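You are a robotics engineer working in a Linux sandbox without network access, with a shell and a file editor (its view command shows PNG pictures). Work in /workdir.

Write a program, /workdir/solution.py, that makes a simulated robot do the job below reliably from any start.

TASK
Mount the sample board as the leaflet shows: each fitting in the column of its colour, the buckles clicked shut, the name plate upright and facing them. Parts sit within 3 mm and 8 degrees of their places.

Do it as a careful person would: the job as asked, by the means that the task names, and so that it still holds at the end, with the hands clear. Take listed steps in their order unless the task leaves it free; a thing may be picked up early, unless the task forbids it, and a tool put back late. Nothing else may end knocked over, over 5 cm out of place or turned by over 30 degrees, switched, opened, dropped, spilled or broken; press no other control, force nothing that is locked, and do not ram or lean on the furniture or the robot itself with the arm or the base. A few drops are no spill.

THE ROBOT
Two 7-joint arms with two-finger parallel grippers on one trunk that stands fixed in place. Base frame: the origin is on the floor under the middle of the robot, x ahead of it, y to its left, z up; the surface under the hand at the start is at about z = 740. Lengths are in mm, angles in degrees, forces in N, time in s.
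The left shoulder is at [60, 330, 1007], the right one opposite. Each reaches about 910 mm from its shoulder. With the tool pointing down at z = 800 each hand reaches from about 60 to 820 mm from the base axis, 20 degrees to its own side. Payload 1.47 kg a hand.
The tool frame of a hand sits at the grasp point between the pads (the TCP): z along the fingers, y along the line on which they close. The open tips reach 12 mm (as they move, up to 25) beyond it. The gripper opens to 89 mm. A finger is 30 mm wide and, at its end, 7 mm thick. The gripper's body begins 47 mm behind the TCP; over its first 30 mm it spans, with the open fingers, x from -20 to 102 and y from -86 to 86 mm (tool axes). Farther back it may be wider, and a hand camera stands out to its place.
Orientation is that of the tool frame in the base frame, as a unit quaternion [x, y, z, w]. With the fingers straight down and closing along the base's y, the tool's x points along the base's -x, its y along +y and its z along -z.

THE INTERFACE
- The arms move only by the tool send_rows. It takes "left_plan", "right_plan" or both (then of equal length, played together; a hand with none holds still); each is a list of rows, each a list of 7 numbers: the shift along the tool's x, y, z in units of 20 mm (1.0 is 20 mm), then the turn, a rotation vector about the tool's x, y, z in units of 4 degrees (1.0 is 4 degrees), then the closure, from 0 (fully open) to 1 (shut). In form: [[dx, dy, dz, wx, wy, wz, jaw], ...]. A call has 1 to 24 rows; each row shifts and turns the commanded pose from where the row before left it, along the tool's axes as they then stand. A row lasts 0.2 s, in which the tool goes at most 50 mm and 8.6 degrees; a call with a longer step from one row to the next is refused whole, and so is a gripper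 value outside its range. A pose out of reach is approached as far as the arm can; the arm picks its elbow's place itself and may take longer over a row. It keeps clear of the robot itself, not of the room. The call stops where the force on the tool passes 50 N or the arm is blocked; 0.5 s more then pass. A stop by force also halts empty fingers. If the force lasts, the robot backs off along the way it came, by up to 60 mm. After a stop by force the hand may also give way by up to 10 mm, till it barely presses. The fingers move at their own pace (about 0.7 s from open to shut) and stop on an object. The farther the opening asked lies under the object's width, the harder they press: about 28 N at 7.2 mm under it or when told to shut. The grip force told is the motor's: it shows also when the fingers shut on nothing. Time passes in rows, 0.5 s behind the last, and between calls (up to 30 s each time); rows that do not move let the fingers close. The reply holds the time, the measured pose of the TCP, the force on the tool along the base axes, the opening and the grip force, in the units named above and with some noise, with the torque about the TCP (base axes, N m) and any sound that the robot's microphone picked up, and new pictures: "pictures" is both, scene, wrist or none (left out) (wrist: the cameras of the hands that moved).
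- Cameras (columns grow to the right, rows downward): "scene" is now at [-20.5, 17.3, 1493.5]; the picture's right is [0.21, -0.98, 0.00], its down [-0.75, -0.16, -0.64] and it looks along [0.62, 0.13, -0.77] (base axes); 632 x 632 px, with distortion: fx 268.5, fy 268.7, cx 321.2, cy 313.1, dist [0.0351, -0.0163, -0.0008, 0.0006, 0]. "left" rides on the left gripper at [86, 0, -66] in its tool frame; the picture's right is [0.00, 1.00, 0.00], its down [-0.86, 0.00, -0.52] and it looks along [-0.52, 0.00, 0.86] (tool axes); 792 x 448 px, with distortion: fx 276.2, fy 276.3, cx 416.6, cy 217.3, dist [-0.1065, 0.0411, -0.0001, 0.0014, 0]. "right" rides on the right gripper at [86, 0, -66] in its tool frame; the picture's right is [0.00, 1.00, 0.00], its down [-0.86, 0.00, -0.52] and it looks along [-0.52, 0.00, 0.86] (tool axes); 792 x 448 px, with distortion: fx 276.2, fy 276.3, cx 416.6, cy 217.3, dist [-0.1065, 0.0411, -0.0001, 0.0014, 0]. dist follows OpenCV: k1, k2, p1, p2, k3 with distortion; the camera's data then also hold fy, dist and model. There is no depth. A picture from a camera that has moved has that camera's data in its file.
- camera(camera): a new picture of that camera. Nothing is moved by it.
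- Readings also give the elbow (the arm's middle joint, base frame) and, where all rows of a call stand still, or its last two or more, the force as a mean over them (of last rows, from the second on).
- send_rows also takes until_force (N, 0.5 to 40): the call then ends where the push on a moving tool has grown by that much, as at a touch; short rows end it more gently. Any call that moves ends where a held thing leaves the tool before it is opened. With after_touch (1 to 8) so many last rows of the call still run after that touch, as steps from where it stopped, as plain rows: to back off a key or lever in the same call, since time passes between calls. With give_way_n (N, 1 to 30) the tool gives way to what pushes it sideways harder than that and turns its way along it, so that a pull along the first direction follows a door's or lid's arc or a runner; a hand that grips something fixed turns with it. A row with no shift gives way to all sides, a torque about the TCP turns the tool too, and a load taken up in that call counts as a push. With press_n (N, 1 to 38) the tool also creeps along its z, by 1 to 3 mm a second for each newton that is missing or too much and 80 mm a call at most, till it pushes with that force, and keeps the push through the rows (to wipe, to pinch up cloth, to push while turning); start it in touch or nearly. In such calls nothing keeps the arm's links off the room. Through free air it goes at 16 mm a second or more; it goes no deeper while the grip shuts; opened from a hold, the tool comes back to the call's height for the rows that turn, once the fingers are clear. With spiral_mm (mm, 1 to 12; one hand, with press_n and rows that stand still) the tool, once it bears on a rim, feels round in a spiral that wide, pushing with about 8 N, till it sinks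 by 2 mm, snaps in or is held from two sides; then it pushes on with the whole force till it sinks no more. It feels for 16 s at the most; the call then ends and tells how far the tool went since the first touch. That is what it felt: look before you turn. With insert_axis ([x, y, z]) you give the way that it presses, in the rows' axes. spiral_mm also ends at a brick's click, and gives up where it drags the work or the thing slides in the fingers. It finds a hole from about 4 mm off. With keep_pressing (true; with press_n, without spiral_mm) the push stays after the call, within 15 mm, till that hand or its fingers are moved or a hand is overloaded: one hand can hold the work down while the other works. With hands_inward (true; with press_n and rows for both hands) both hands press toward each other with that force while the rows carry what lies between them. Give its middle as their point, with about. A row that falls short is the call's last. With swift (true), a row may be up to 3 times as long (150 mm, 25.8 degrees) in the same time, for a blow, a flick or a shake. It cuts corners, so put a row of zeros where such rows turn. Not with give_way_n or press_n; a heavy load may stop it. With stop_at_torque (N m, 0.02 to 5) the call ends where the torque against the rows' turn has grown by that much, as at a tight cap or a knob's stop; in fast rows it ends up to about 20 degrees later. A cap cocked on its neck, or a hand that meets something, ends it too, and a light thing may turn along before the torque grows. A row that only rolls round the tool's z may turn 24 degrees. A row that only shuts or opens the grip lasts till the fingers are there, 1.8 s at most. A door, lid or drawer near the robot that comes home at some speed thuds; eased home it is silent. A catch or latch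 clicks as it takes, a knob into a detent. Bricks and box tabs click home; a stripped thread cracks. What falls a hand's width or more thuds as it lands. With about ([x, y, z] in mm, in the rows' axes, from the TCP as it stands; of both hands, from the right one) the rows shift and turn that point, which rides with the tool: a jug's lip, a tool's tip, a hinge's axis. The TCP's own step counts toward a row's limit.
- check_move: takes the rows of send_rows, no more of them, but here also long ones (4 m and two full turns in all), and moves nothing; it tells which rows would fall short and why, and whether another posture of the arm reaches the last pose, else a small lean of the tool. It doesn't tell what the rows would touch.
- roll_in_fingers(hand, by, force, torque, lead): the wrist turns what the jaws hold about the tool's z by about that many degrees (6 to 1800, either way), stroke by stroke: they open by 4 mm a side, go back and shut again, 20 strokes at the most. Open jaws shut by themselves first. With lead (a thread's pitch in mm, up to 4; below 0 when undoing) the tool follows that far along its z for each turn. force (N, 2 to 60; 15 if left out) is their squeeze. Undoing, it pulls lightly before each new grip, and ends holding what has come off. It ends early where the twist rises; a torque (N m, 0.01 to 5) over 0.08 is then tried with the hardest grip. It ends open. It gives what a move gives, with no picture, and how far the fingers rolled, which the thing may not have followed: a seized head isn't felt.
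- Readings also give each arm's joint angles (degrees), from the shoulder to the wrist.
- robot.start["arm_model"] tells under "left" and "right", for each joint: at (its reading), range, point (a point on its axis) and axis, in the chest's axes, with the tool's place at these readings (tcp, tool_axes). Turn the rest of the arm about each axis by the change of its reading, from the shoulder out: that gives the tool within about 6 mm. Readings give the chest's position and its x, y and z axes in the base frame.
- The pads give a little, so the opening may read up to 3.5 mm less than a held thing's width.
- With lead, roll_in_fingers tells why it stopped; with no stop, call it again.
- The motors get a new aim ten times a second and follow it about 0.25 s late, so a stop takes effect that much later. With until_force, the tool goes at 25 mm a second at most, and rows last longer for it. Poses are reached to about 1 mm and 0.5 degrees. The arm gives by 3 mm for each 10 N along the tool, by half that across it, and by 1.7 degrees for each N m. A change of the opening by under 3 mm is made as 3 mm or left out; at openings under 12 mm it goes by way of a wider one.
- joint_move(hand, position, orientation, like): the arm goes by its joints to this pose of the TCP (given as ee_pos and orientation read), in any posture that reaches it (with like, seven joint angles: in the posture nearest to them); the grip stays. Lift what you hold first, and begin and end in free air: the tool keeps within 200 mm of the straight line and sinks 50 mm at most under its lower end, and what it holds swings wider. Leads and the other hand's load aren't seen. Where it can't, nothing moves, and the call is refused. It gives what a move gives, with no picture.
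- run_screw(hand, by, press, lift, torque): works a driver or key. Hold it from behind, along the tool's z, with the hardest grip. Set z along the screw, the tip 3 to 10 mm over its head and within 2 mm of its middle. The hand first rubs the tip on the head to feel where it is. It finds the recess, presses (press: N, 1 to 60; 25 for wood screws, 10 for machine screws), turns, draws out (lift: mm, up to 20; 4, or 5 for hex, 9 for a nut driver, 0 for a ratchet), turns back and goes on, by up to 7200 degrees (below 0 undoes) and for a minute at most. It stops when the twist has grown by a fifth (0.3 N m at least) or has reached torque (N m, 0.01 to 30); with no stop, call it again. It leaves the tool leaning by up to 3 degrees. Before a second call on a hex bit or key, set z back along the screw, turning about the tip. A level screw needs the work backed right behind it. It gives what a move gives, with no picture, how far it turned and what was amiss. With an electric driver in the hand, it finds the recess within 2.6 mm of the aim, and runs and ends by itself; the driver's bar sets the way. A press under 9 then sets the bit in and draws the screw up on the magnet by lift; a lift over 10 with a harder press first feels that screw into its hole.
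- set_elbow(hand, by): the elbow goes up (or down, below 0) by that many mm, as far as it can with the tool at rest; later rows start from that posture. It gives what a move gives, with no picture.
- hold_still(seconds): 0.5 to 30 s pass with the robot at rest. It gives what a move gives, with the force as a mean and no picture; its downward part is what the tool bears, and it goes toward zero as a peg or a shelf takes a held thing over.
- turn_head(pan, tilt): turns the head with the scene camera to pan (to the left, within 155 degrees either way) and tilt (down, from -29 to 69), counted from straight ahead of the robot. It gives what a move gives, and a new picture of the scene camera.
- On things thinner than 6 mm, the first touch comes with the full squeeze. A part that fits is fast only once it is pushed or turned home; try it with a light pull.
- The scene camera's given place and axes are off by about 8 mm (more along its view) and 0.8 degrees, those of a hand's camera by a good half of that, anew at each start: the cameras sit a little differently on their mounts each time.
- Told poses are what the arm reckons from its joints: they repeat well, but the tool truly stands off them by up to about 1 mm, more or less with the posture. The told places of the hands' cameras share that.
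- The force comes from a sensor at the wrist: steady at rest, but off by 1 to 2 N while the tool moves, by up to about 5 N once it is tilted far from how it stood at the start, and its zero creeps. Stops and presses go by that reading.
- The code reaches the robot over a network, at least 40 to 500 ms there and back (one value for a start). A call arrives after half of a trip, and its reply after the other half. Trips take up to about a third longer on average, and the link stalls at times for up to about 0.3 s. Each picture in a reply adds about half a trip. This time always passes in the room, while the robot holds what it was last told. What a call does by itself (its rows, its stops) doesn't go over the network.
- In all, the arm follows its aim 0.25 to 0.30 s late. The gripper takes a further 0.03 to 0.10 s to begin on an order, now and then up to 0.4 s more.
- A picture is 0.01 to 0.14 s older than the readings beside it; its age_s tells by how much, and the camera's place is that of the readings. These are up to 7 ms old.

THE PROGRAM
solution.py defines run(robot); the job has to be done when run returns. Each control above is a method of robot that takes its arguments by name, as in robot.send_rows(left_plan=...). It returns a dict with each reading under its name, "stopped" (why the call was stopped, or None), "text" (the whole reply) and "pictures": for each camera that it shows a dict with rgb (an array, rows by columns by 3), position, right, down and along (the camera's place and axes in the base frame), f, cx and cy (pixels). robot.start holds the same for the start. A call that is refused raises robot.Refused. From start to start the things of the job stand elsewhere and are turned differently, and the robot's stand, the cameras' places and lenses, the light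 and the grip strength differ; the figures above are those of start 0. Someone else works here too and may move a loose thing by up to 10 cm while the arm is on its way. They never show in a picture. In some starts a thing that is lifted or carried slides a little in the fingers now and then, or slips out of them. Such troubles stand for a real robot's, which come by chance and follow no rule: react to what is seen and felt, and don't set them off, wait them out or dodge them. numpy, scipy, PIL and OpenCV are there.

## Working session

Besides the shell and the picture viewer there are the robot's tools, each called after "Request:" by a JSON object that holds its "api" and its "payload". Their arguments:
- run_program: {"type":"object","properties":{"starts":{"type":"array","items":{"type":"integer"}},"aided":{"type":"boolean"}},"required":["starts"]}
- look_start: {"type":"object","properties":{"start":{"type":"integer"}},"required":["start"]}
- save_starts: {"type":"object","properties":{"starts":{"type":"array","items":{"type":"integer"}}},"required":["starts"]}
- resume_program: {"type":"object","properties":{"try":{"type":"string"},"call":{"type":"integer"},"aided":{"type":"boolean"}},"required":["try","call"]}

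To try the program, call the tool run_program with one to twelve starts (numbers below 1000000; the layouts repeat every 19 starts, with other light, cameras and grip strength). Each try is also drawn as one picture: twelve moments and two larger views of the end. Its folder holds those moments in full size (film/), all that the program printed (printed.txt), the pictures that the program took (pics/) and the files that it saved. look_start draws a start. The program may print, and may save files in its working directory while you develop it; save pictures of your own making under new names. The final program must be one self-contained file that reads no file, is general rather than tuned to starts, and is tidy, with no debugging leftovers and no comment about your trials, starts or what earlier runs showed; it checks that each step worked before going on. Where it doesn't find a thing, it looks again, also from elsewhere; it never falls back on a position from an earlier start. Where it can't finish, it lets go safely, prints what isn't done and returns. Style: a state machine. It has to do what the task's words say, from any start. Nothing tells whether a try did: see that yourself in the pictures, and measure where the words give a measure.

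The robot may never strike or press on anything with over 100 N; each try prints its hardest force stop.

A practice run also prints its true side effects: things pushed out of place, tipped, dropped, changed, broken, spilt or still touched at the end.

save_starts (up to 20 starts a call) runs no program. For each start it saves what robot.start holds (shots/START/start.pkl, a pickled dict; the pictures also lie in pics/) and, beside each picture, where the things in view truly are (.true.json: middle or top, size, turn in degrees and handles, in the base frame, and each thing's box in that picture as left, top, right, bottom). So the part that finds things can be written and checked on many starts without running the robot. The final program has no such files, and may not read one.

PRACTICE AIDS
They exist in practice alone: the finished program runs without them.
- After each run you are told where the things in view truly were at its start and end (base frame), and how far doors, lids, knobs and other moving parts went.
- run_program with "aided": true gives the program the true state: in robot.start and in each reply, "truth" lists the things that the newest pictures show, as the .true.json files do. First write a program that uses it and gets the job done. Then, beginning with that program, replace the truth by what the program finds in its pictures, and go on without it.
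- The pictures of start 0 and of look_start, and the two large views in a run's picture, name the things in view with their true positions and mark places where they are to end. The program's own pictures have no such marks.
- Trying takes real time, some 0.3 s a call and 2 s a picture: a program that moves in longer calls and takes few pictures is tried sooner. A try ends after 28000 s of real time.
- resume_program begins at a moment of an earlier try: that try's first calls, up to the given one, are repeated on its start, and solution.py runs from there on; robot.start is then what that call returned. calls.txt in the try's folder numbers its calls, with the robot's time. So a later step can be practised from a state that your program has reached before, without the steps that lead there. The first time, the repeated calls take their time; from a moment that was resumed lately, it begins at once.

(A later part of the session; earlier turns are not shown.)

View /workdir/v/a.png

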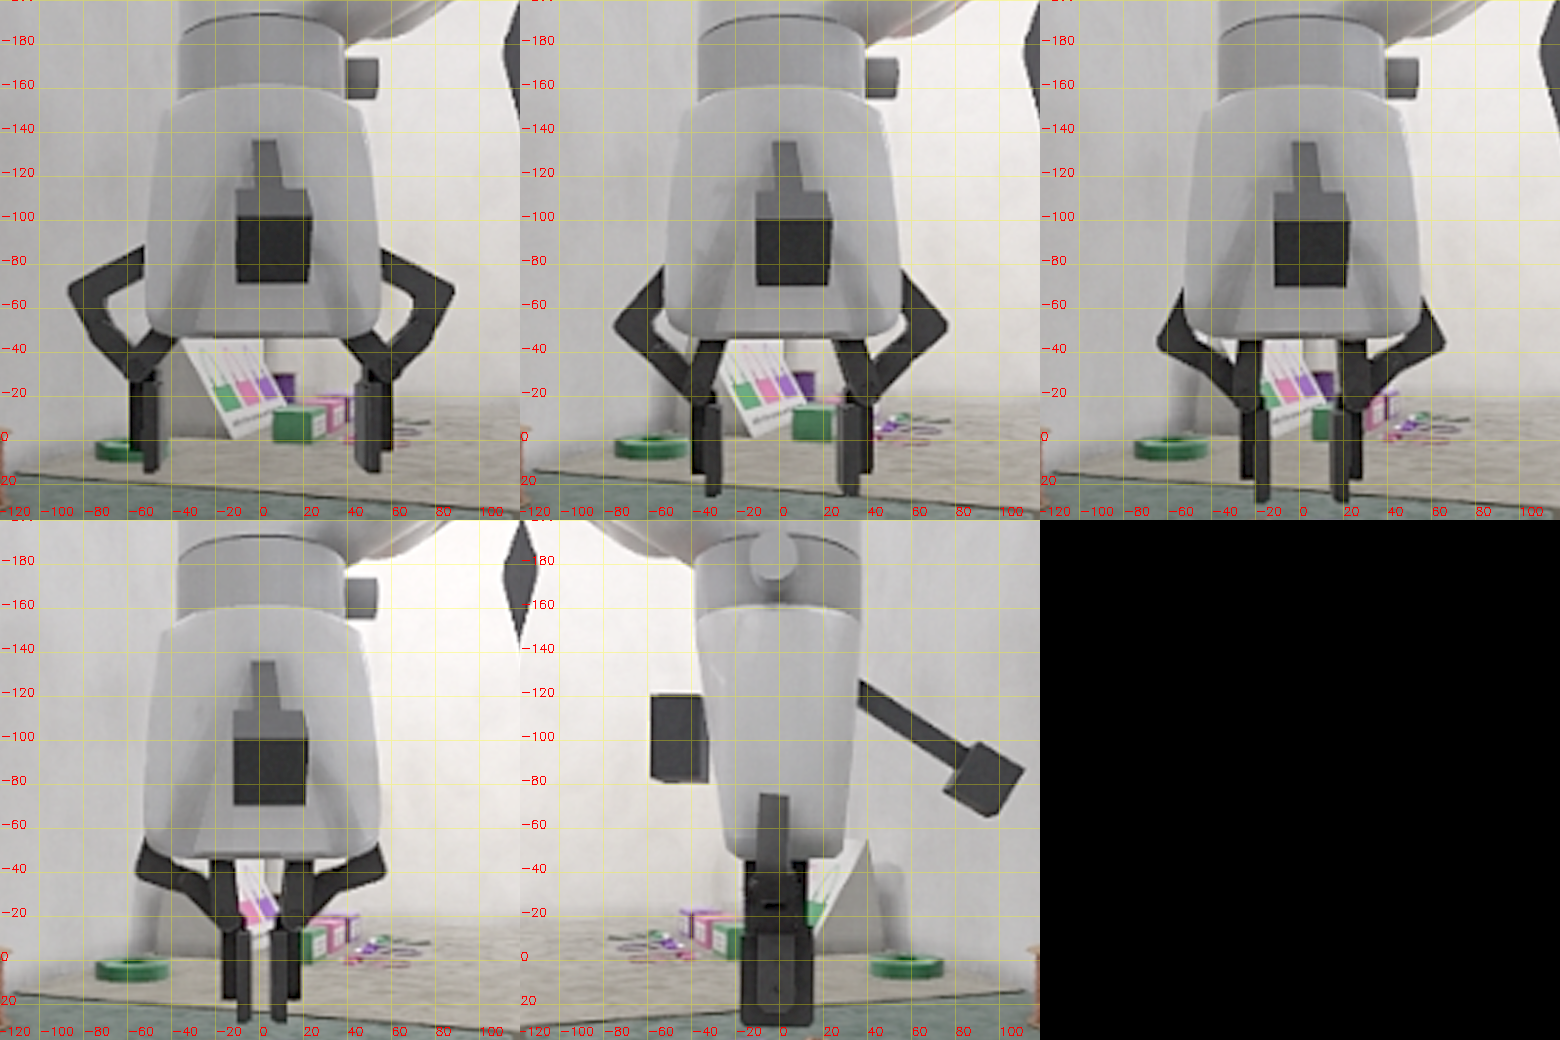

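```bash
cd /workdir && ls -la . dev runs v | head -100 && cat dev/base.py && cat dev/geo.py
```

```text
.:
total 40
drwxr-xr-x  8 agent agent 4096 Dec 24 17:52 .
drwxr-xr-x 22 root  root  4096 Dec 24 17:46 ..
drwxr-xr-x  2 agent agent 4096 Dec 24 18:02 dev
drwxr-xr-x  2 agent agent 4096 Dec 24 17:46 pics
drwxr-xr-x  6 agent agent 4096 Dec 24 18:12 runs
drwxr-xr-x 21 agent agent 4096 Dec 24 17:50 shots
-rw-r--r--  1 agent agent 6382 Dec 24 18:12 solution.py
drwxr-xr-x  3 agent agent 4096 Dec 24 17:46 start0
drwxr-xr-x  2 agent agent 4096 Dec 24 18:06 v

dev:
total 32
drwxr-xr-x 2 agent agent 4096 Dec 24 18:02 .
drwxr-xr-x 8 agent agent 4096 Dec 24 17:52 ..
-rw-r--r-- 1 agent agent 3323 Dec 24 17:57 base.py
-rw-r--r-- 1 agent agent 1252 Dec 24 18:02 board0.pkl
-rw-r--r-- 1 agent agent 5515 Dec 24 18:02 fitboard.py
-rw-r--r-- 1 agent agent 2175 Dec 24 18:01 geo.py
-rw-r--r-- 1 agent agent  527 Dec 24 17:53 mont.py

runs:
total 24
drwxr-xr-x 6 agent agent 4096 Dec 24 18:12 .
drwxr-xr-x 8 agent agent 4096 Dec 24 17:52 ..
drwxr-xr-x 4 agent agent 4096 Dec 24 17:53 002_start0
drwxr-xr-x 4 agent agent 4096 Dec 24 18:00 003_start0
drwxr-xr-x 4 agent agent 4096 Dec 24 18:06 004_start0
drwxr-xr-x 4 agent agent 4096 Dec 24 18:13 005_start0

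v:
total 18516
drwxr-xr-x 2 agent agent    4096 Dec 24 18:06 .
drwxr-xr-x 8 agent agent    4096 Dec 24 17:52 ..
-rw-r--r-- 1 agent agent 1508692 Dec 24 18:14 a.png
-rw-r--r-- 1 agent agent 2475684 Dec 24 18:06 b.png
-rw-r--r-- 1 agent agent 2686193 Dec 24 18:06 c.png
-rw-r--r-- 1 agent agent 2836186 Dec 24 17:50 m0.png
-rw-r--r-- 1 agent agent 2506756 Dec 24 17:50 m1.png
-rw-r--r-- 1 agent agent 2778125 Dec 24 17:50 m2.png
-rw-r--r-- 1 agent agent 1606653 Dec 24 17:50 s0_left.png
-rw-r--r-- 1 agent agent 1063716 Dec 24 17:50 s0_right.png
-rw-r--r-- 1 agent agent 1468814 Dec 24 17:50 s0_scene.png
import numpy as np, cv2, pickle, json
from scipy.spatial.transform import Rotation as Rot

DOWN = np.diag([-1.0, 1.0, -1.0])
SIDE={'left':1,'right':-1}
def rz(d): return Rot.from_euler('z', d, degrees=True).as_matrix()
def ry(d): return Rot.from_euler('y', d, degrees=True).as_matrix()
def rx(d): return Rot.from_euler('x', d, degrees=True).as_matrix()
def az(h,p): return np.degrees(np.arctan2(p[1]-330*SIDE[h],p[0]-60))
def split(R):
    q=Rot.from_matrix(R@DOWN).as_quat(); yaw=np.degrees(2*np.arctan2(q[2],q[3]))
    return yaw, Rot.from_matrix(rz(-yaw)@R@DOWN).as_rotvec()
def join(yaw,t): return rz(yaw)@Rot.from_rotvec(t).as_matrix()@DOWN
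class X:
    def __init__(s, robot):
        s.r = robot; s.last = robot.start; s.jaw = {'left':0.0,'right':0.0}; s.log=[]
    def pose(s, h):
        return np.array(s.last[h+'_ee_pos'], float), Rot.from_quat(s.last[h+'_orientation']).as_matrix()
    def rows(s, h, p, R, jaw, step=45, turn=8):
        p0, R0 = s.pose(h)
        y0,t0=split(R0); y1,t1=split(R)
        ref=az(h,p0)+SIDE[h]*(s.last[h+'_joint angles'][6]+170)
        y0=ref+(y0-ref+180)%360-180
        ref=az(h,p)+SIDE[h]*155
        y1=ref+(y1-ref+180)%360-180
        n = int(max(1, np.ceil(np.linalg.norm(p-p0)/step), np.ceil(np.hypot(y1-y0,np.degrees(np.linalg.norm(t1-t0)))/turn)))
        out=[]; Rc=R0
        for i in range(1,n+1):
            Rn=join(y0+(y1-y0)*i/n,t0+(t1-t0)*i/n)
            out.append(list(Rc.T@(p-p0)/n/20)+list(Rot.from_matrix(Rc.T@Rn).as_rotvec(degrees=True)/4)+[jaw])
            Rc = Rn
        return [[float(a) for a in r] for r in out]
    def move(s, h, p, R, jaw=None, step=45, quiet=False, **kw):
        if jaw is not None: s.jaw[h]=jaw
        p=np.array(p,float)
        rows = s.rows(h,p,R,s.jaw[h],step)
        while rows:
            k = kw if len(rows)<=24 else {a:b for a,b in kw.items() if a!='pictures'}
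            s.last = s.r.send_rows(**{h+'_plan':rows[:24]}, **k); rows=rows[24:]
            if s.last['stopped']: break
        q,Q = s.pose(h)
        if not quiet: print(h,'t',s.last['time_s'],'goal',p.round(1),'err',(q-p).round(1),np.round(Rot.from_matrix(Q@R.T).as_rotvec(degrees=True),1),'stop',s.last['stopped'],'F',s.last[h+'_contact_force'],'w',s.last[h+'_width'],'J',s.last[h+'_joint angles'])
        return s.last
    def send(s,h,rows,**kw):
        s.last=s.r.send_rows(**{h+'_plan':[[float(a) for a in r] for r in rows]},**kw); L=s.last
        print(h,'t',L['time_s'],'rows',len(rows),np.round(np.sum(rows,0)[:6]*[20,20,20,4,4,4],2),rows[-1][6],kw,'->',L[h+'_ee_pos'],np.round(Rot.from_matrix(s.pose(h)[1]@DOWN).as_rotvec(degrees=True),2),'F',L[h+'_contact_force'],'w',L[h+'_width'],L[h+'_grip_force'],L['stopped'])
        return L
    def snap(s, h, tag=''):
        r = s.r.camera(camera=h)
        s.log.append((tag,h,r['pictures'][h],{k:v for k,v in s.last.items() if k not in('pictures',)}, r.get('truth')))
        return r
    def look(s,h,target,yaw,dist,tilt=0,off=40,tag=''):
        R=rz(yaw)@ry(tilt)@DOWN
        d=R@np.array([-np.sin(np.radians(off)),0,np.cos(np.radians(off))])
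        s.move(h,np.array(target)-d*dist-R@CAM_P,R)
        s.send(h,[[0]*6+[s.jaw[h]]])
        s.snap(h,tag)
    def save(s):
        pickle.dump(s.log, open('log.pkl','wb'))
CAM_P = np.array([86.,0,-66]); CAM_A=np.array([-0.5157,0,0.8568])
import numpy as np, cv2, pickle
from scipy.spatial.transform import Rotation as Rot
class Cam:
    def __init__(s,p,d=np.zeros(6)):
        s.p=p; s.rgb=p['rgb']; s.k=np.array(p['dist'],float); s.f=np.array([p['f'],p['fy']]); s.c=np.array([p['cx'],p['cy']])
        R=np.column_stack([p['right'],p['down'],p['along']]); U,_,V=np.linalg.svd(R); s.R0=U@V; s.t0=np.array(p['position'],float); s.set(d)
    def set(s,d):
        s.R=s.R0@Rot.from_rotvec(np.radians(d[3:6])).as_matrix(); s.t=s.t0+s.R0@d[:3]; return s
    def proj(s,P):
        q=(P-s.t)@s.R; z=np.maximum(q[...,2],1); x=q[...,0]/z; y=q[...,1]/z
        k1,k2,p1,p2,k3=s.k; r=np.minimum(x*x+y*y,6); g=1+r*(k1+r*(k2+r*k3))
        return np.stack([x*g+2*p1*x*y+p2*(r+2*x*x), y*g+p1*(r+2*y*y)+2*p2*x*y],-1)*s.f+s.c
    def ray(s,uv):
        K=np.array([[s.f[0],0,s.c[0]],[0,s.f[1],s.c[1]],[0,0,1]])
        x=cv2.undistortPointsIter(np.array(uv,float).reshape(-1,1,2),K,s.k,None,None,(3,60,1e-9))[:,0]
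        return np.c_[x,np.ones(len(x))]@s.R.T
    def hit(s,uv,z):
        r=s.ray(uv); return s.t+r*((z-s.t[2])/r[:,2])[:,None]
def rz(d): return Rot.from_euler('z', d, degrees=True).as_matrix()
def rect(cam,c,yaw,z,hx,hy,ppm,grid=10):
    """picture up = +x of the local frame, picture left = +y"""
    xs=hx-(np.arange(int(2*hx*ppm))+0.5)/ppm; ys=hy-(np.arange(int(2*hy*ppm))+0.5)/ppm
    Y,X=np.meshgrid(ys,xs); P=np.stack([X,Y,0*X],-1)@rz(yaw).T+[c[0],c[1],z]
    uv=cam.proj(P).astype(np.float32)
    im=cv2.remap(cam.rgb,uv[...,0],uv[...,1],cv2.INTER_CUBIC)
    if grid:
        ov=im.copy()
        for x in np.arange(-int(hx/grid)*grid,hx,grid):
            r=int((hx-x)*ppm); cv2.line(ov,(0,r),(im.shape[1],r),(255,255,0),1)
        for y in np.arange(-int(hy/grid)*grid,hy,grid):
            r=int((hy-y)*ppm); cv2.line(ov,(r,0),(r,im.shape[0]),(255,255,0),1)
        im=cv2.addWeighted(im,0.7,ov,0.3,0)
        for x in np.arange(-int(hx/grid)*grid,hx,grid): cv2.putText(im,'%g'%x,(0,int((hx-x)*ppm)),0,0.4,(255,255,0),1)
        for y in np.arange(-int(hy/grid)*grid,hy,grid): cv2.putText(im,'%g'%y,(int((hy-y)*ppm),10),0,0.4,(255,255,0),1)
    return im
def save(f,im): cv2.imwrite(f,im[...,::-1])
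```

```bash
cd /workdir && cat dev/fitboard.py && cat solution.py
```

```text
import sys; sys.path.insert(0,'dev')
from geo import *
from scipy.optimize import least_squares
from scipy.ndimage import map_coordinates, gaussian_filter1d
def seg(a,b,z,n,m=0.12):
    t=np.linspace(m,1-m,n)[:,None]; a=np.array(a,float); b=np.array(b,float)
    P=a+(b-a)*t; d=(b-a)/np.linalg.norm(b-a)
    return np.c_[P,np.full(n,z),np.tile([d[1],-d[0],0],(n,1))]   # outward normal for ccw
def box(x0,x1,y0,y1,z,nx,ny,m=0.15):
    return np.vstack([seg((x0,y0),(x1,y0),z,nx,0.35 if nx<3 else m),seg((x1,y0),(x1,y1),z,ny,m),seg((x1,y1),(x0,y1),z,nx,0.35 if nx<3 else m),seg((x0,y1),(x0,y0),z,ny,m)])
def flip(S): S=S.copy(); S[:,3:]*=-1; return S
def circ(x,y,r,z,n):
    a=np.arange(n)*2*np.pi/n; return np.c_[x+r*np.cos(a),y+r*np.sin(a),np.full(n,z),np.cos(a),np.sin(a),0*a]
p0=dict(hx=123,hy=139,pitch=93,lx0=-120,lx1=-106,lw=37,rib=-31,ribt=4.5,ribc=2,ribz=6,s1=0.5,s2=10.5,st=4.5,sc=2,sz=6,bx=37,bc=2,bz=6,bd0=15,bd1=17,bd2=18.5,bs=4,sx=91,sy=23,sro=12,sri=9,skz=8,px=91,py=-23,pz=14,pr=2.5,nx=120,nhx=9.5,nhy=55,nix=6,niy=51,nz=10,frz=0)
def model(q):
    S=[]
    def add(s,k): S.append(np.c_[s,np.full(len(s),k)])
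    add(flip(box(-q['hx'],q['hx'],-q['hy'],q['hy'],q['frz'],24,24,0.03)),1)
    for i,W in enumerate((25,32,38)):
        y=(1-i)*q['pitch']
        add(box(q['lx0'],q['lx1'],y-q['lw'],y+q['lw'],0,3,12,0.1),2)
        for x,t,c,z in ((q['rib'],q['ribt'],q['ribc'],q['ribz']),(q['s1'],q['st'],q['sc'],q['sz']),(q['s2'],q['st'],q['sc'],q['sz'])):
            add(box(x-t/2,x+t/2,y-(W-c)/2,y+(W-c)/2,z,2,8),0)
        w=(W-q['bc'])/2; d=q['bd%d'%i]
        add(seg((q['bx'],y+w),(q['bx'],y-w),q['bz'],8),0)
        a=np.radians(np.linspace(-88,88,15)); b=d-q['bs']; n=np.c_[np.cos(a)/b,np.sin(a)/w]; n/=np.linalg.norm(n,axis=1)[:,None]
        add(np.c_[q['bx']+q['bs']+b*np.cos(a),y+w*np.sin(a),0*a+q['bz'],n,0*a],0)
        add(circ(q['sx'],y+q['sy'],q['sro'],q['skz'],16),0); add(flip(circ(q['sx'],y+q['sy'],q['sri'],q['skz'],16)),0)
        add(circ(q['px'],y+q['py'],q['pr'],q['pz'],6),0)
    add(box(q['nx']-q['nhx'],q['nx']+q['nhx'],-q['nhy'],q['nhy'],q['nz'],4,16),0)
    add(flip(box(q['nx']-q['nix'],q['nx']+q['nix'],-q['niy'],q['niy'],q['nz'],4,16)),0)
    return np.vstack(S)
def feats(rgb):
    f=rgb.astype(np.float32); g=f.mean(2)
    return [g,f[...,0]-f[...,2],f.max(2)]
def search(cam,F,P,N,K,r):
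    uv=cam.proj(P); T=np.cross([0,0,1],N); t=cam.proj(P+T*.1)-uv; n=np.c_[t[:,1],-t[:,0]]; n/=np.linalg.norm(n,axis=1)[:,None]+1e-9
    n*=np.sign(((cam.proj(P+N*.1)-uv)*n).sum(1))[:,None]
    s=np.arange(-r-1.5,r+1.51,.25); g=uv[:,None]+n[:,None]*s[None,:,None]
    prof=np.zeros(g.shape[:2])
    for k in range(3):
        m=K==k; prof[m]=map_coordinates(F[k],[g[m][...,1],g[m][...,0]],order=1,mode='nearest')
    d=-gaussian_filter1d(prof,2,axis=1,order=1,mode='nearest')*4
    j=np.argmax(d[:,6:-6],1)+6; i=np.arange(len(j)); a,b,c=d[i,j-1],d[i,j],d[i,j+1]
    off=s[j]+.25*np.clip(.5*(a-c)/(a-2*b+c-1e-9),-1,1)
    ok=(b>8)&(b>=a)&(b>=c)&(uv[:,0]>30)&(uv[:,0]<762)&(uv[:,1]>5)&(uv[:,1]<440)&((P-cam.t)@cam.R[:,2]>20)
    ok&=~((uv[:,1]>255)&(np.abs(uv[:,0]-416)>75))&(uv[:,1]<390)
    return uv+n*off[:,None],n,ok
if __name__=='__main__':
    L=pickle.load(open('runs/003_start0/log.pkl','rb')); B=[l for l in L if l[0]=='board']
    L2=pickle.load(open('runs/002_start0/log.pkl','rb')); B+=L2[9:16]
    cams=[Cam(l[2]) for l in B]; F=[feats(c.rgb) for c in cams]; hand=[0 if l[1]=='left' else 1 for l in B]
    names=list(p0); nv=len(B)
    def unpack(x): return x[:3],x[3:15].reshape(2,6),x[15:15+nv*6].reshape(nv,6),dict(zip(names,x[15+nv*6:]))
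    x=np.r_[587,71,0, 0,0,5,0,0,0, 0,0,-4,0,0,0, np.zeros(nv*6),list(p0.values())].astype(float)
    def world(x):
        b,_,_,q=unpack(x); S=model(q); R=rz(b[2]); return S[:,:3]@R.T+[b[0],b[1],756],S[:,3:6]@R.T,S[:,6]
    x0=x.copy()
    for it,r in enumerate((12,10,8,6,4,3,2.5,2,2,1.5)):
        b,dc,dv,q=unpack(x); P,N,K=world(x)
        obs=[search(c.set(dc[h]+dv[i]),F[i],P,N,K,r) for i,(c,h) in enumerate(zip(cams,hand))]
        if it<4: obs=[(a,n,ok&((K>0)|(np.abs(P[:,0]-b[0]-45)<12)|(np.abs(P[:,0]-b[0]+31)<6))&(i<15)) for i,(a,n,ok) in enumerate(obs)]
        def res(x):
            b,dc,dv,q=unpack(x); P,N,K=world(x); out=[]
            for i,(c,h) in enumerate(zip(cams,hand)):
                u,n,ok=obs[i]; out.append(((c.set(dc[h]+dv[i]).proj(P[ok])-u[ok])*n[ok]).sum(1))
            return np.concatenate(out)
        sig=np.r_[100,100,10,np.tile([8,8,8,1,1,1],2),np.tile([.4,.4,.4,.08,.08,.08],nv),np.full(len(names),0.3 if it<3 else 5)]
        for k in range(3):
            e=res(x); J=np.stack([(res(x+np.eye(len(x))[j]*1e-3)-e)/1e-3 for j in range(len(x))],1) if k==0 else J
            sc=max(0.3,r/6); w=1/(1+(e/sc)**2)/sc**2*0.2
            x=x-np.linalg.solve(J.T@(J*w[:,None])+np.diag(1/sig**2),J.T@(w*e)+(x-x0)/sig**2)
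        print(it,len(e),np.median(np.abs(res(x))).round(3))
    b,dc,dv,q=unpack(x); np.set_printoptions(precision=2,suppress=True,linewidth=150)
    print(b);print(dc);print(dv);print({k:round(float(v),2) for k,v in q.items()})
    pickle.dump((b,dc,q),open('dev/board0.pkl','wb'))
    P,N,K=world(x); ims=[]
    for i in (0,9,18,19):
        im=cv2.resize(cams[i].rgb,None,fx=2,fy=2,interpolation=cv2.INTER_CUBIC)
        for u in cams[i].set(dc[hand[i]]+dv[i]).proj(P): cv2.circle(im,tuple(np.clip(np.round((u+.5)*2-.5),-99,9999).astype(int)),1,(255,0,0),-1)
        ims.append(im[:700,400:1200])
    save('v/a.png',np.vstack([np.hstack(ims[:2]),np.hstack(ims[2:])]))
import numpy as np, cv2, pickle, json
from scipy.spatial.transform import Rotation as Rot

DOWN = np.diag([-1.0, 1.0, -1.0])
SIDE={'left':1,'right':-1}
def rz(d): return Rot.from_euler('z', d, degrees=True).as_matrix()
def ry(d): return Rot.from_euler('y', d, degrees=True).as_matrix()
def rx(d): return Rot.from_euler('x', d, degrees=True).as_matrix()
def az(h,p): return np.degrees(np.arctan2(p[1]-330*SIDE[h],p[0]-60))
def split(R):
    q=Rot.from_matrix(R@DOWN).as_quat(); yaw=np.degrees(2*np.arctan2(q[2],q[3]))
    return yaw, Rot.from_matrix(rz(-yaw)@R@DOWN).as_rotvec()
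def join(yaw,t): return rz(yaw)@Rot.from_rotvec(t).as_matrix()@DOWN
class X:
    def __init__(s, robot):
        s.r = robot; s.last = robot.start; s.jaw = {'left':0.0,'right':0.0}; s.log=[]
    def pose(s, h):
        return np.array(s.last[h+'_ee_pos'], float), Rot.from_quat(s.last[h+'_orientation']).as_matrix()
    def rows(s, h, p, R, jaw, step=45, turn=8):
        p0, R0 = s.pose(h)
        y0,t0=split(R0); y1,t1=split(R)
        ref=az(h,p0)+SIDE[h]*(s.last[h+'_joint angles'][6]+170)
        y0=ref+(y0-ref+180)%360-180
        ref=az(h,p)+SIDE[h]*155
        y1=ref+(y1-ref+180)%360-180
        n = int(max(1, np.ceil(np.linalg.norm(p-p0)/step), np.ceil(np.hypot(y1-y0,np.degrees(np.linalg.norm(t1-t0)))/turn)))
        out=[]; Rc=R0
        for i in range(1,n+1):
            Rn=join(y0+(y1-y0)*i/n,t0+(t1-t0)*i/n)
            out.append(list(Rc.T@(p-p0)/n/20)+list(Rot.from_matrix(Rc.T@Rn).as_rotvec(degrees=True)/4)+[jaw])
            Rc = Rn
        return [[float(a) for a in r] for r in out]
    def move(s, h, p, R, jaw=None, step=45, quiet=False, **kw):
        if jaw is not None: s.jaw[h]=jaw
        p=np.array(p,float)
        rows = s.rows(h,p,R,s.jaw[h],step)
        while rows:
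            k = kw if len(rows)<=24 else {a:b for a,b in kw.items() if a!='pictures'}
            s.last = s.r.send_rows(**{h+'_plan':rows[:24]}, **k); rows=rows[24:]
            if s.last['stopped']: break
        q,Q = s.pose(h)
        if not quiet: print(h,'t',s.last['time_s'],'goal',p.round(1),'err',(q-p).round(1),np.round(Rot.from_matrix(Q@R.T).as_rotvec(degrees=True),1),'stop',s.last['stopped'],'F',s.last[h+'_contact_force'],'w',s.last[h+'_width'],'J',s.last[h+'_joint angles'])
        return s.last
    def send(s,h,rows,**kw):
        s.last=s.r.send_rows(**{h+'_plan':[[float(a) for a in r] for r in rows]},**kw); L=s.last
        print(h,'t',L['time_s'],'rows',len(rows),np.round(np.sum(rows,0)[:6]*[20,20,20,4,4,4],2),rows[-1][6],kw,'->',L[h+'_ee_pos'],np.round(Rot.from_matrix(s.pose(h)[1]@DOWN).as_rotvec(degrees=True),2),'F',L[h+'_contact_force'],'w',L[h+'_width'],L[h+'_grip_force'],L['stopped'])
        return L
    def snap(s, h, tag=''):
        r = s.r.camera(camera=h)
        s.log.append((tag,h,r['pictures'][h],{k:v for k,v in s.last.items() if k not in('pictures',)}, r.get('truth')))
        return r
    def look(s,h,target,yaw,dist,tilt=0,off=40,tag=''):
        R=rz(yaw)@ry(tilt)@DOWN
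        d=R@np.array([-np.sin(np.radians(off)),0,np.cos(np.radians(off))])
        s.move(h,np.array(target)-d*dist-R@CAM_P,R)
        s.send(h,[[0]*6+[s.jaw[h]]])
        s.snap(h,tag)
    def save(s):
        pickle.dump(s.log, open('log.pkl','wb'))
CAM_P = np.array([86.,0,-66]); CAM_A=np.array([-0.5157,0,0.8568])
from scipy.optimize import least_squares
def fk(m,q):
    R=np.eye(3); t=np.zeros(3)
    for p,a,d in zip(m['point'],m['axis'],np.radians(np.array(q)-m['at'])):
        Q=Rot.from_rotvec(np.array(a)/np.linalg.norm(a)*d).as_matrix(); t=t+R@(np.array(p)-Q@p); R=R@Q
    return R@m['tcp']+t+[0,0,1007], R@np.array(m['tool_axes']).T
def ik(m,p,R,seed):
    def res(q):
        a,B=fk(m,q); return np.r_[a-p,Rot.from_matrix(B@R.T).as_rotvec(degrees=True)*5,(q[2]-seed[2])*.5]
    return least_squares(res,seed).x
def run(robot):
    x = X(robot); M=robot.start['arm_model']; rng=np.random.default_rng(0)
    h='left'
    cp,cR=x.pose(h)
    def goto(poses,**kw):
        nonlocal cp,cR
        rows=[]
        for p,R in poses:
            rows.append([float(a) for a in np.r_[cR.T@(p-cp)/20,Rot.from_matrix(cR.T@R).as_rotvec(degrees=True)/4,0]]); cp,cR=p,R
        x.last=robot.send_rows(left_plan=rows,**kw); q,Q=x.pose(h)
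        return np.r_[q-cp,Rot.from_matrix(Q@cR.T).as_rotvec(degrees=True)]
    np.set_printoptions(precision=2,suppress=True,linewidth=200)
    x.last=robot.set_elbow(hand=h,by=100); print('elbow',x.last['left_elbow'],x.last['left_joint angles'],x.last['time_s'],x.last['text'][:200])
    cp,cR=x.pose(h); p0=cp.copy(); B=rz(30)@DOWN
    goto([(p0+(np.array([620,330,830])-p0)*i/10,rz(3*i)@DOWN) for i in range(1,11)]); print(x.last['left_joint angles'])
    for mode in range(3):
        E=[];D=[]
        for k in range(8):
            p=np.array([620,330,830])+rng.uniform(-2,2,3); R=rz(rng.uniform(-1,1))@B
            if mode==0: e=goto([(p,R)])
            if mode==1: e=goto([(p+[3,3,3],R),(p,R)])
            if mode==2: e=goto([(p+[4,4,4],Rot.from_rotvec([1.5,1.5,1.5],degrees=True).as_matrix()@R),(p,R)])
            E.append(e)
            if k%2: D.append(goto([(p-[0,0,2*i],R) for i in range(1,6)],until_force=5)-e)
        print(mode,'mean',np.mean(E,0),'sd',np.std(E,0)); print(np.array(E)); print('descent',np.array(D))
    for h,p in (('left',[560,300,900]),('right',[520,-250,900])):
        R=rz(30*SIDE[h])@DOWN; q=ik(M[h],p,R,[0,20,15,100,0,70,-140]); t=x.last['time_s']
        x.last=robot.joint_move(hand=h,position=p,orientation=[float(a) for a in Rot.from_matrix(R).as_quat()],like=[float(a) for a in q])
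        print(h,q,x.last[h+'_joint angles'],x.last['time_s']-t,x.last[h+'_ee_pos'])
    h='left'
    for r in (260,230,200,170):
      for w in (20,120,200,290):
        rows=x.rows(h,np.array([60+r,330,770.]),rz(w)@DOWN,0,step=100,turn=20)
        print(r,w,robot.check_move(left_plan=rows)['text'][:330])
    x.move('left',[480,120,900],rz(0)@DOWN)
    x.look('right',[480,120,960],80-360,270,-59+0,31,'g') if False else None
    R=rz(70)@ry(-59)@DOWN
    x.last=robot.joint_move(hand='right',position=[420,-120,990],orientation=[float(a) for a in Rot.from_matrix(R).as_quat()])
    print(x.last['right_joint angles'])
    for yaw,jaw in ((70,0),(70,.4),(70,.7),(70,.9),(160,.7)):
        x.move('left',[490,110,900],rz(yaw)@DOWN,jaw=jaw); x.send('left',[[0]*6+[jaw]]); x.snap('right','grip')
    x.save()
```

View /workdir/start0/pics/000_scene.png

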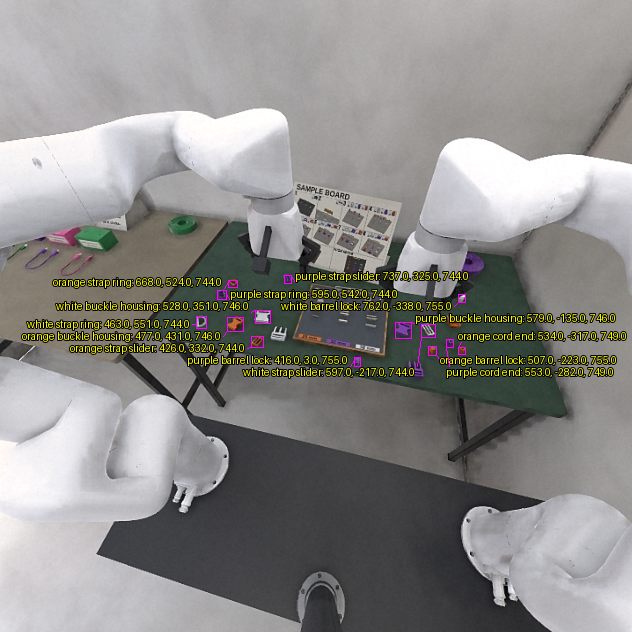

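```bash
cd /workdir && cat dev/mont.py; ls runs/002_start0/pics | grep png | head -50; cat shots/0/pics/*scene*.true.json | head -c 1500; ls shots/0/pics
```

```text
import sys
from PIL import Image
def mont(files,out,cols=2,rot=False,scale=1.0,crop=None):
    ims=[Image.open(f).convert('RGB') for f in files]
    if crop: ims=[i.crop(crop) for i in ims]
    if rot: ims=[i.rotate(180) for i in ims]
    ims=[i.resize((int(i.width*scale),int(i.height*scale)),Image.LANCZOS) for i in ims]
    w=max(i.width for i in ims);h=max(i.height for i in ims)
    M=Image.new('RGB',(w*cols,h*((len(ims)+cols-1)//cols)))
    for k,i in enumerate(ims): M.paste(i,((k%cols)*w,(k//cols)*h))
    M.save(out)
000_left.png
000_right.png
000_scene.png
004_left.png
006_left.png
008_left.png
010_left.png
013_left.png
015_left.png
017_left.png
020_left.png
022_left.png
024_left.png
027_left.png
029_left.png
031_left.png
034_left.png
036_left.png
038_left.png
041_left.png
043_left.png
045_left.png
047_left.png
050_left.png
052_left.png
056_right.png
058_right.png
061_right.png
063_right.png
065_right.png
068_right.png
{"time_s": 0.0, "things": [{"name": "orange buckle housing", "centre": [477.0, 431.0, 746.0], "size": [35.0, 12.0, 46.0], "yaw": -107.0, "tilt": 90, "foot_top_z": [740.0, 752.0], "box": [227, 317, 243, 331]}, {"name": "orange strap slider", "centre": [426.0, 332.0, 744.0], "size": [33.0, 24.0, 8.0], "yaw": 161.0, "tilt": 0, "foot_top_z": [740.0, 748.0], "box": [251, 336, 263, 347]}, {"name": "orange strap ring", "centre": [668.0, 524.0, 744.0], "size": [34.0, 26.0, 8.0], "yaw": -119.0, "tilt": 0, "foot_top_z": [740.0, 748.0], "box": [228, 280, 237, 287]}, {"name": "orange barrel lock", "centre": [507.0, -223.0, 755.0], "size": [16.0, 16.0, 30.0], "yaw": -119.0, "tilt": 0, "foot_top_z": [740.0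, 770.0], "box": [428, 346, 436, 355]}, {"name": "orange cord end", "centre": [534.0, -317.0, 749.0], "size": [16.0, 15.0, 19.0], "yaw": -10.0, "tilt": 0, "foot_top_z": [740.0, 759.0], "box": [458, 347, 465, 354]}, {"name": "purple buckle housing", "centre": [579.0, -135.0, 746.0], "size": [42.0, 12.0, 46.0], "yaw": -106.0, "tilt": 90, "foot_top_z": [740.0, 752.0], "box": [395, 322, 411, 338]}, {"name": "purple strap slider", "centre": [737.0, 325.0, 744.0], "size": [40.0, 24.0, 8.0], "yaw": 31.0, "tilt": 0, "foot_top_z": [740.0, 748.0], "box": [284, 275, 291, 283]}, {"name": "purple strap ring", "centre": [595.0, 542.0, 744.0], "size": [41.0, 28.0, 8.0], "yaw": 32.0, "tilt": 0, "foot_top_z": [740.0, 748.0], "box": [217, 290, 226, 299]}, {"name": "purple barrel lock", "centre": [416.0, 3.000_left.json
000_left.png
000_left.true.json
000_right.json
000_right.png
000_right.true.json
000_scene.json
000_scene.png
000_scene.true.json
```

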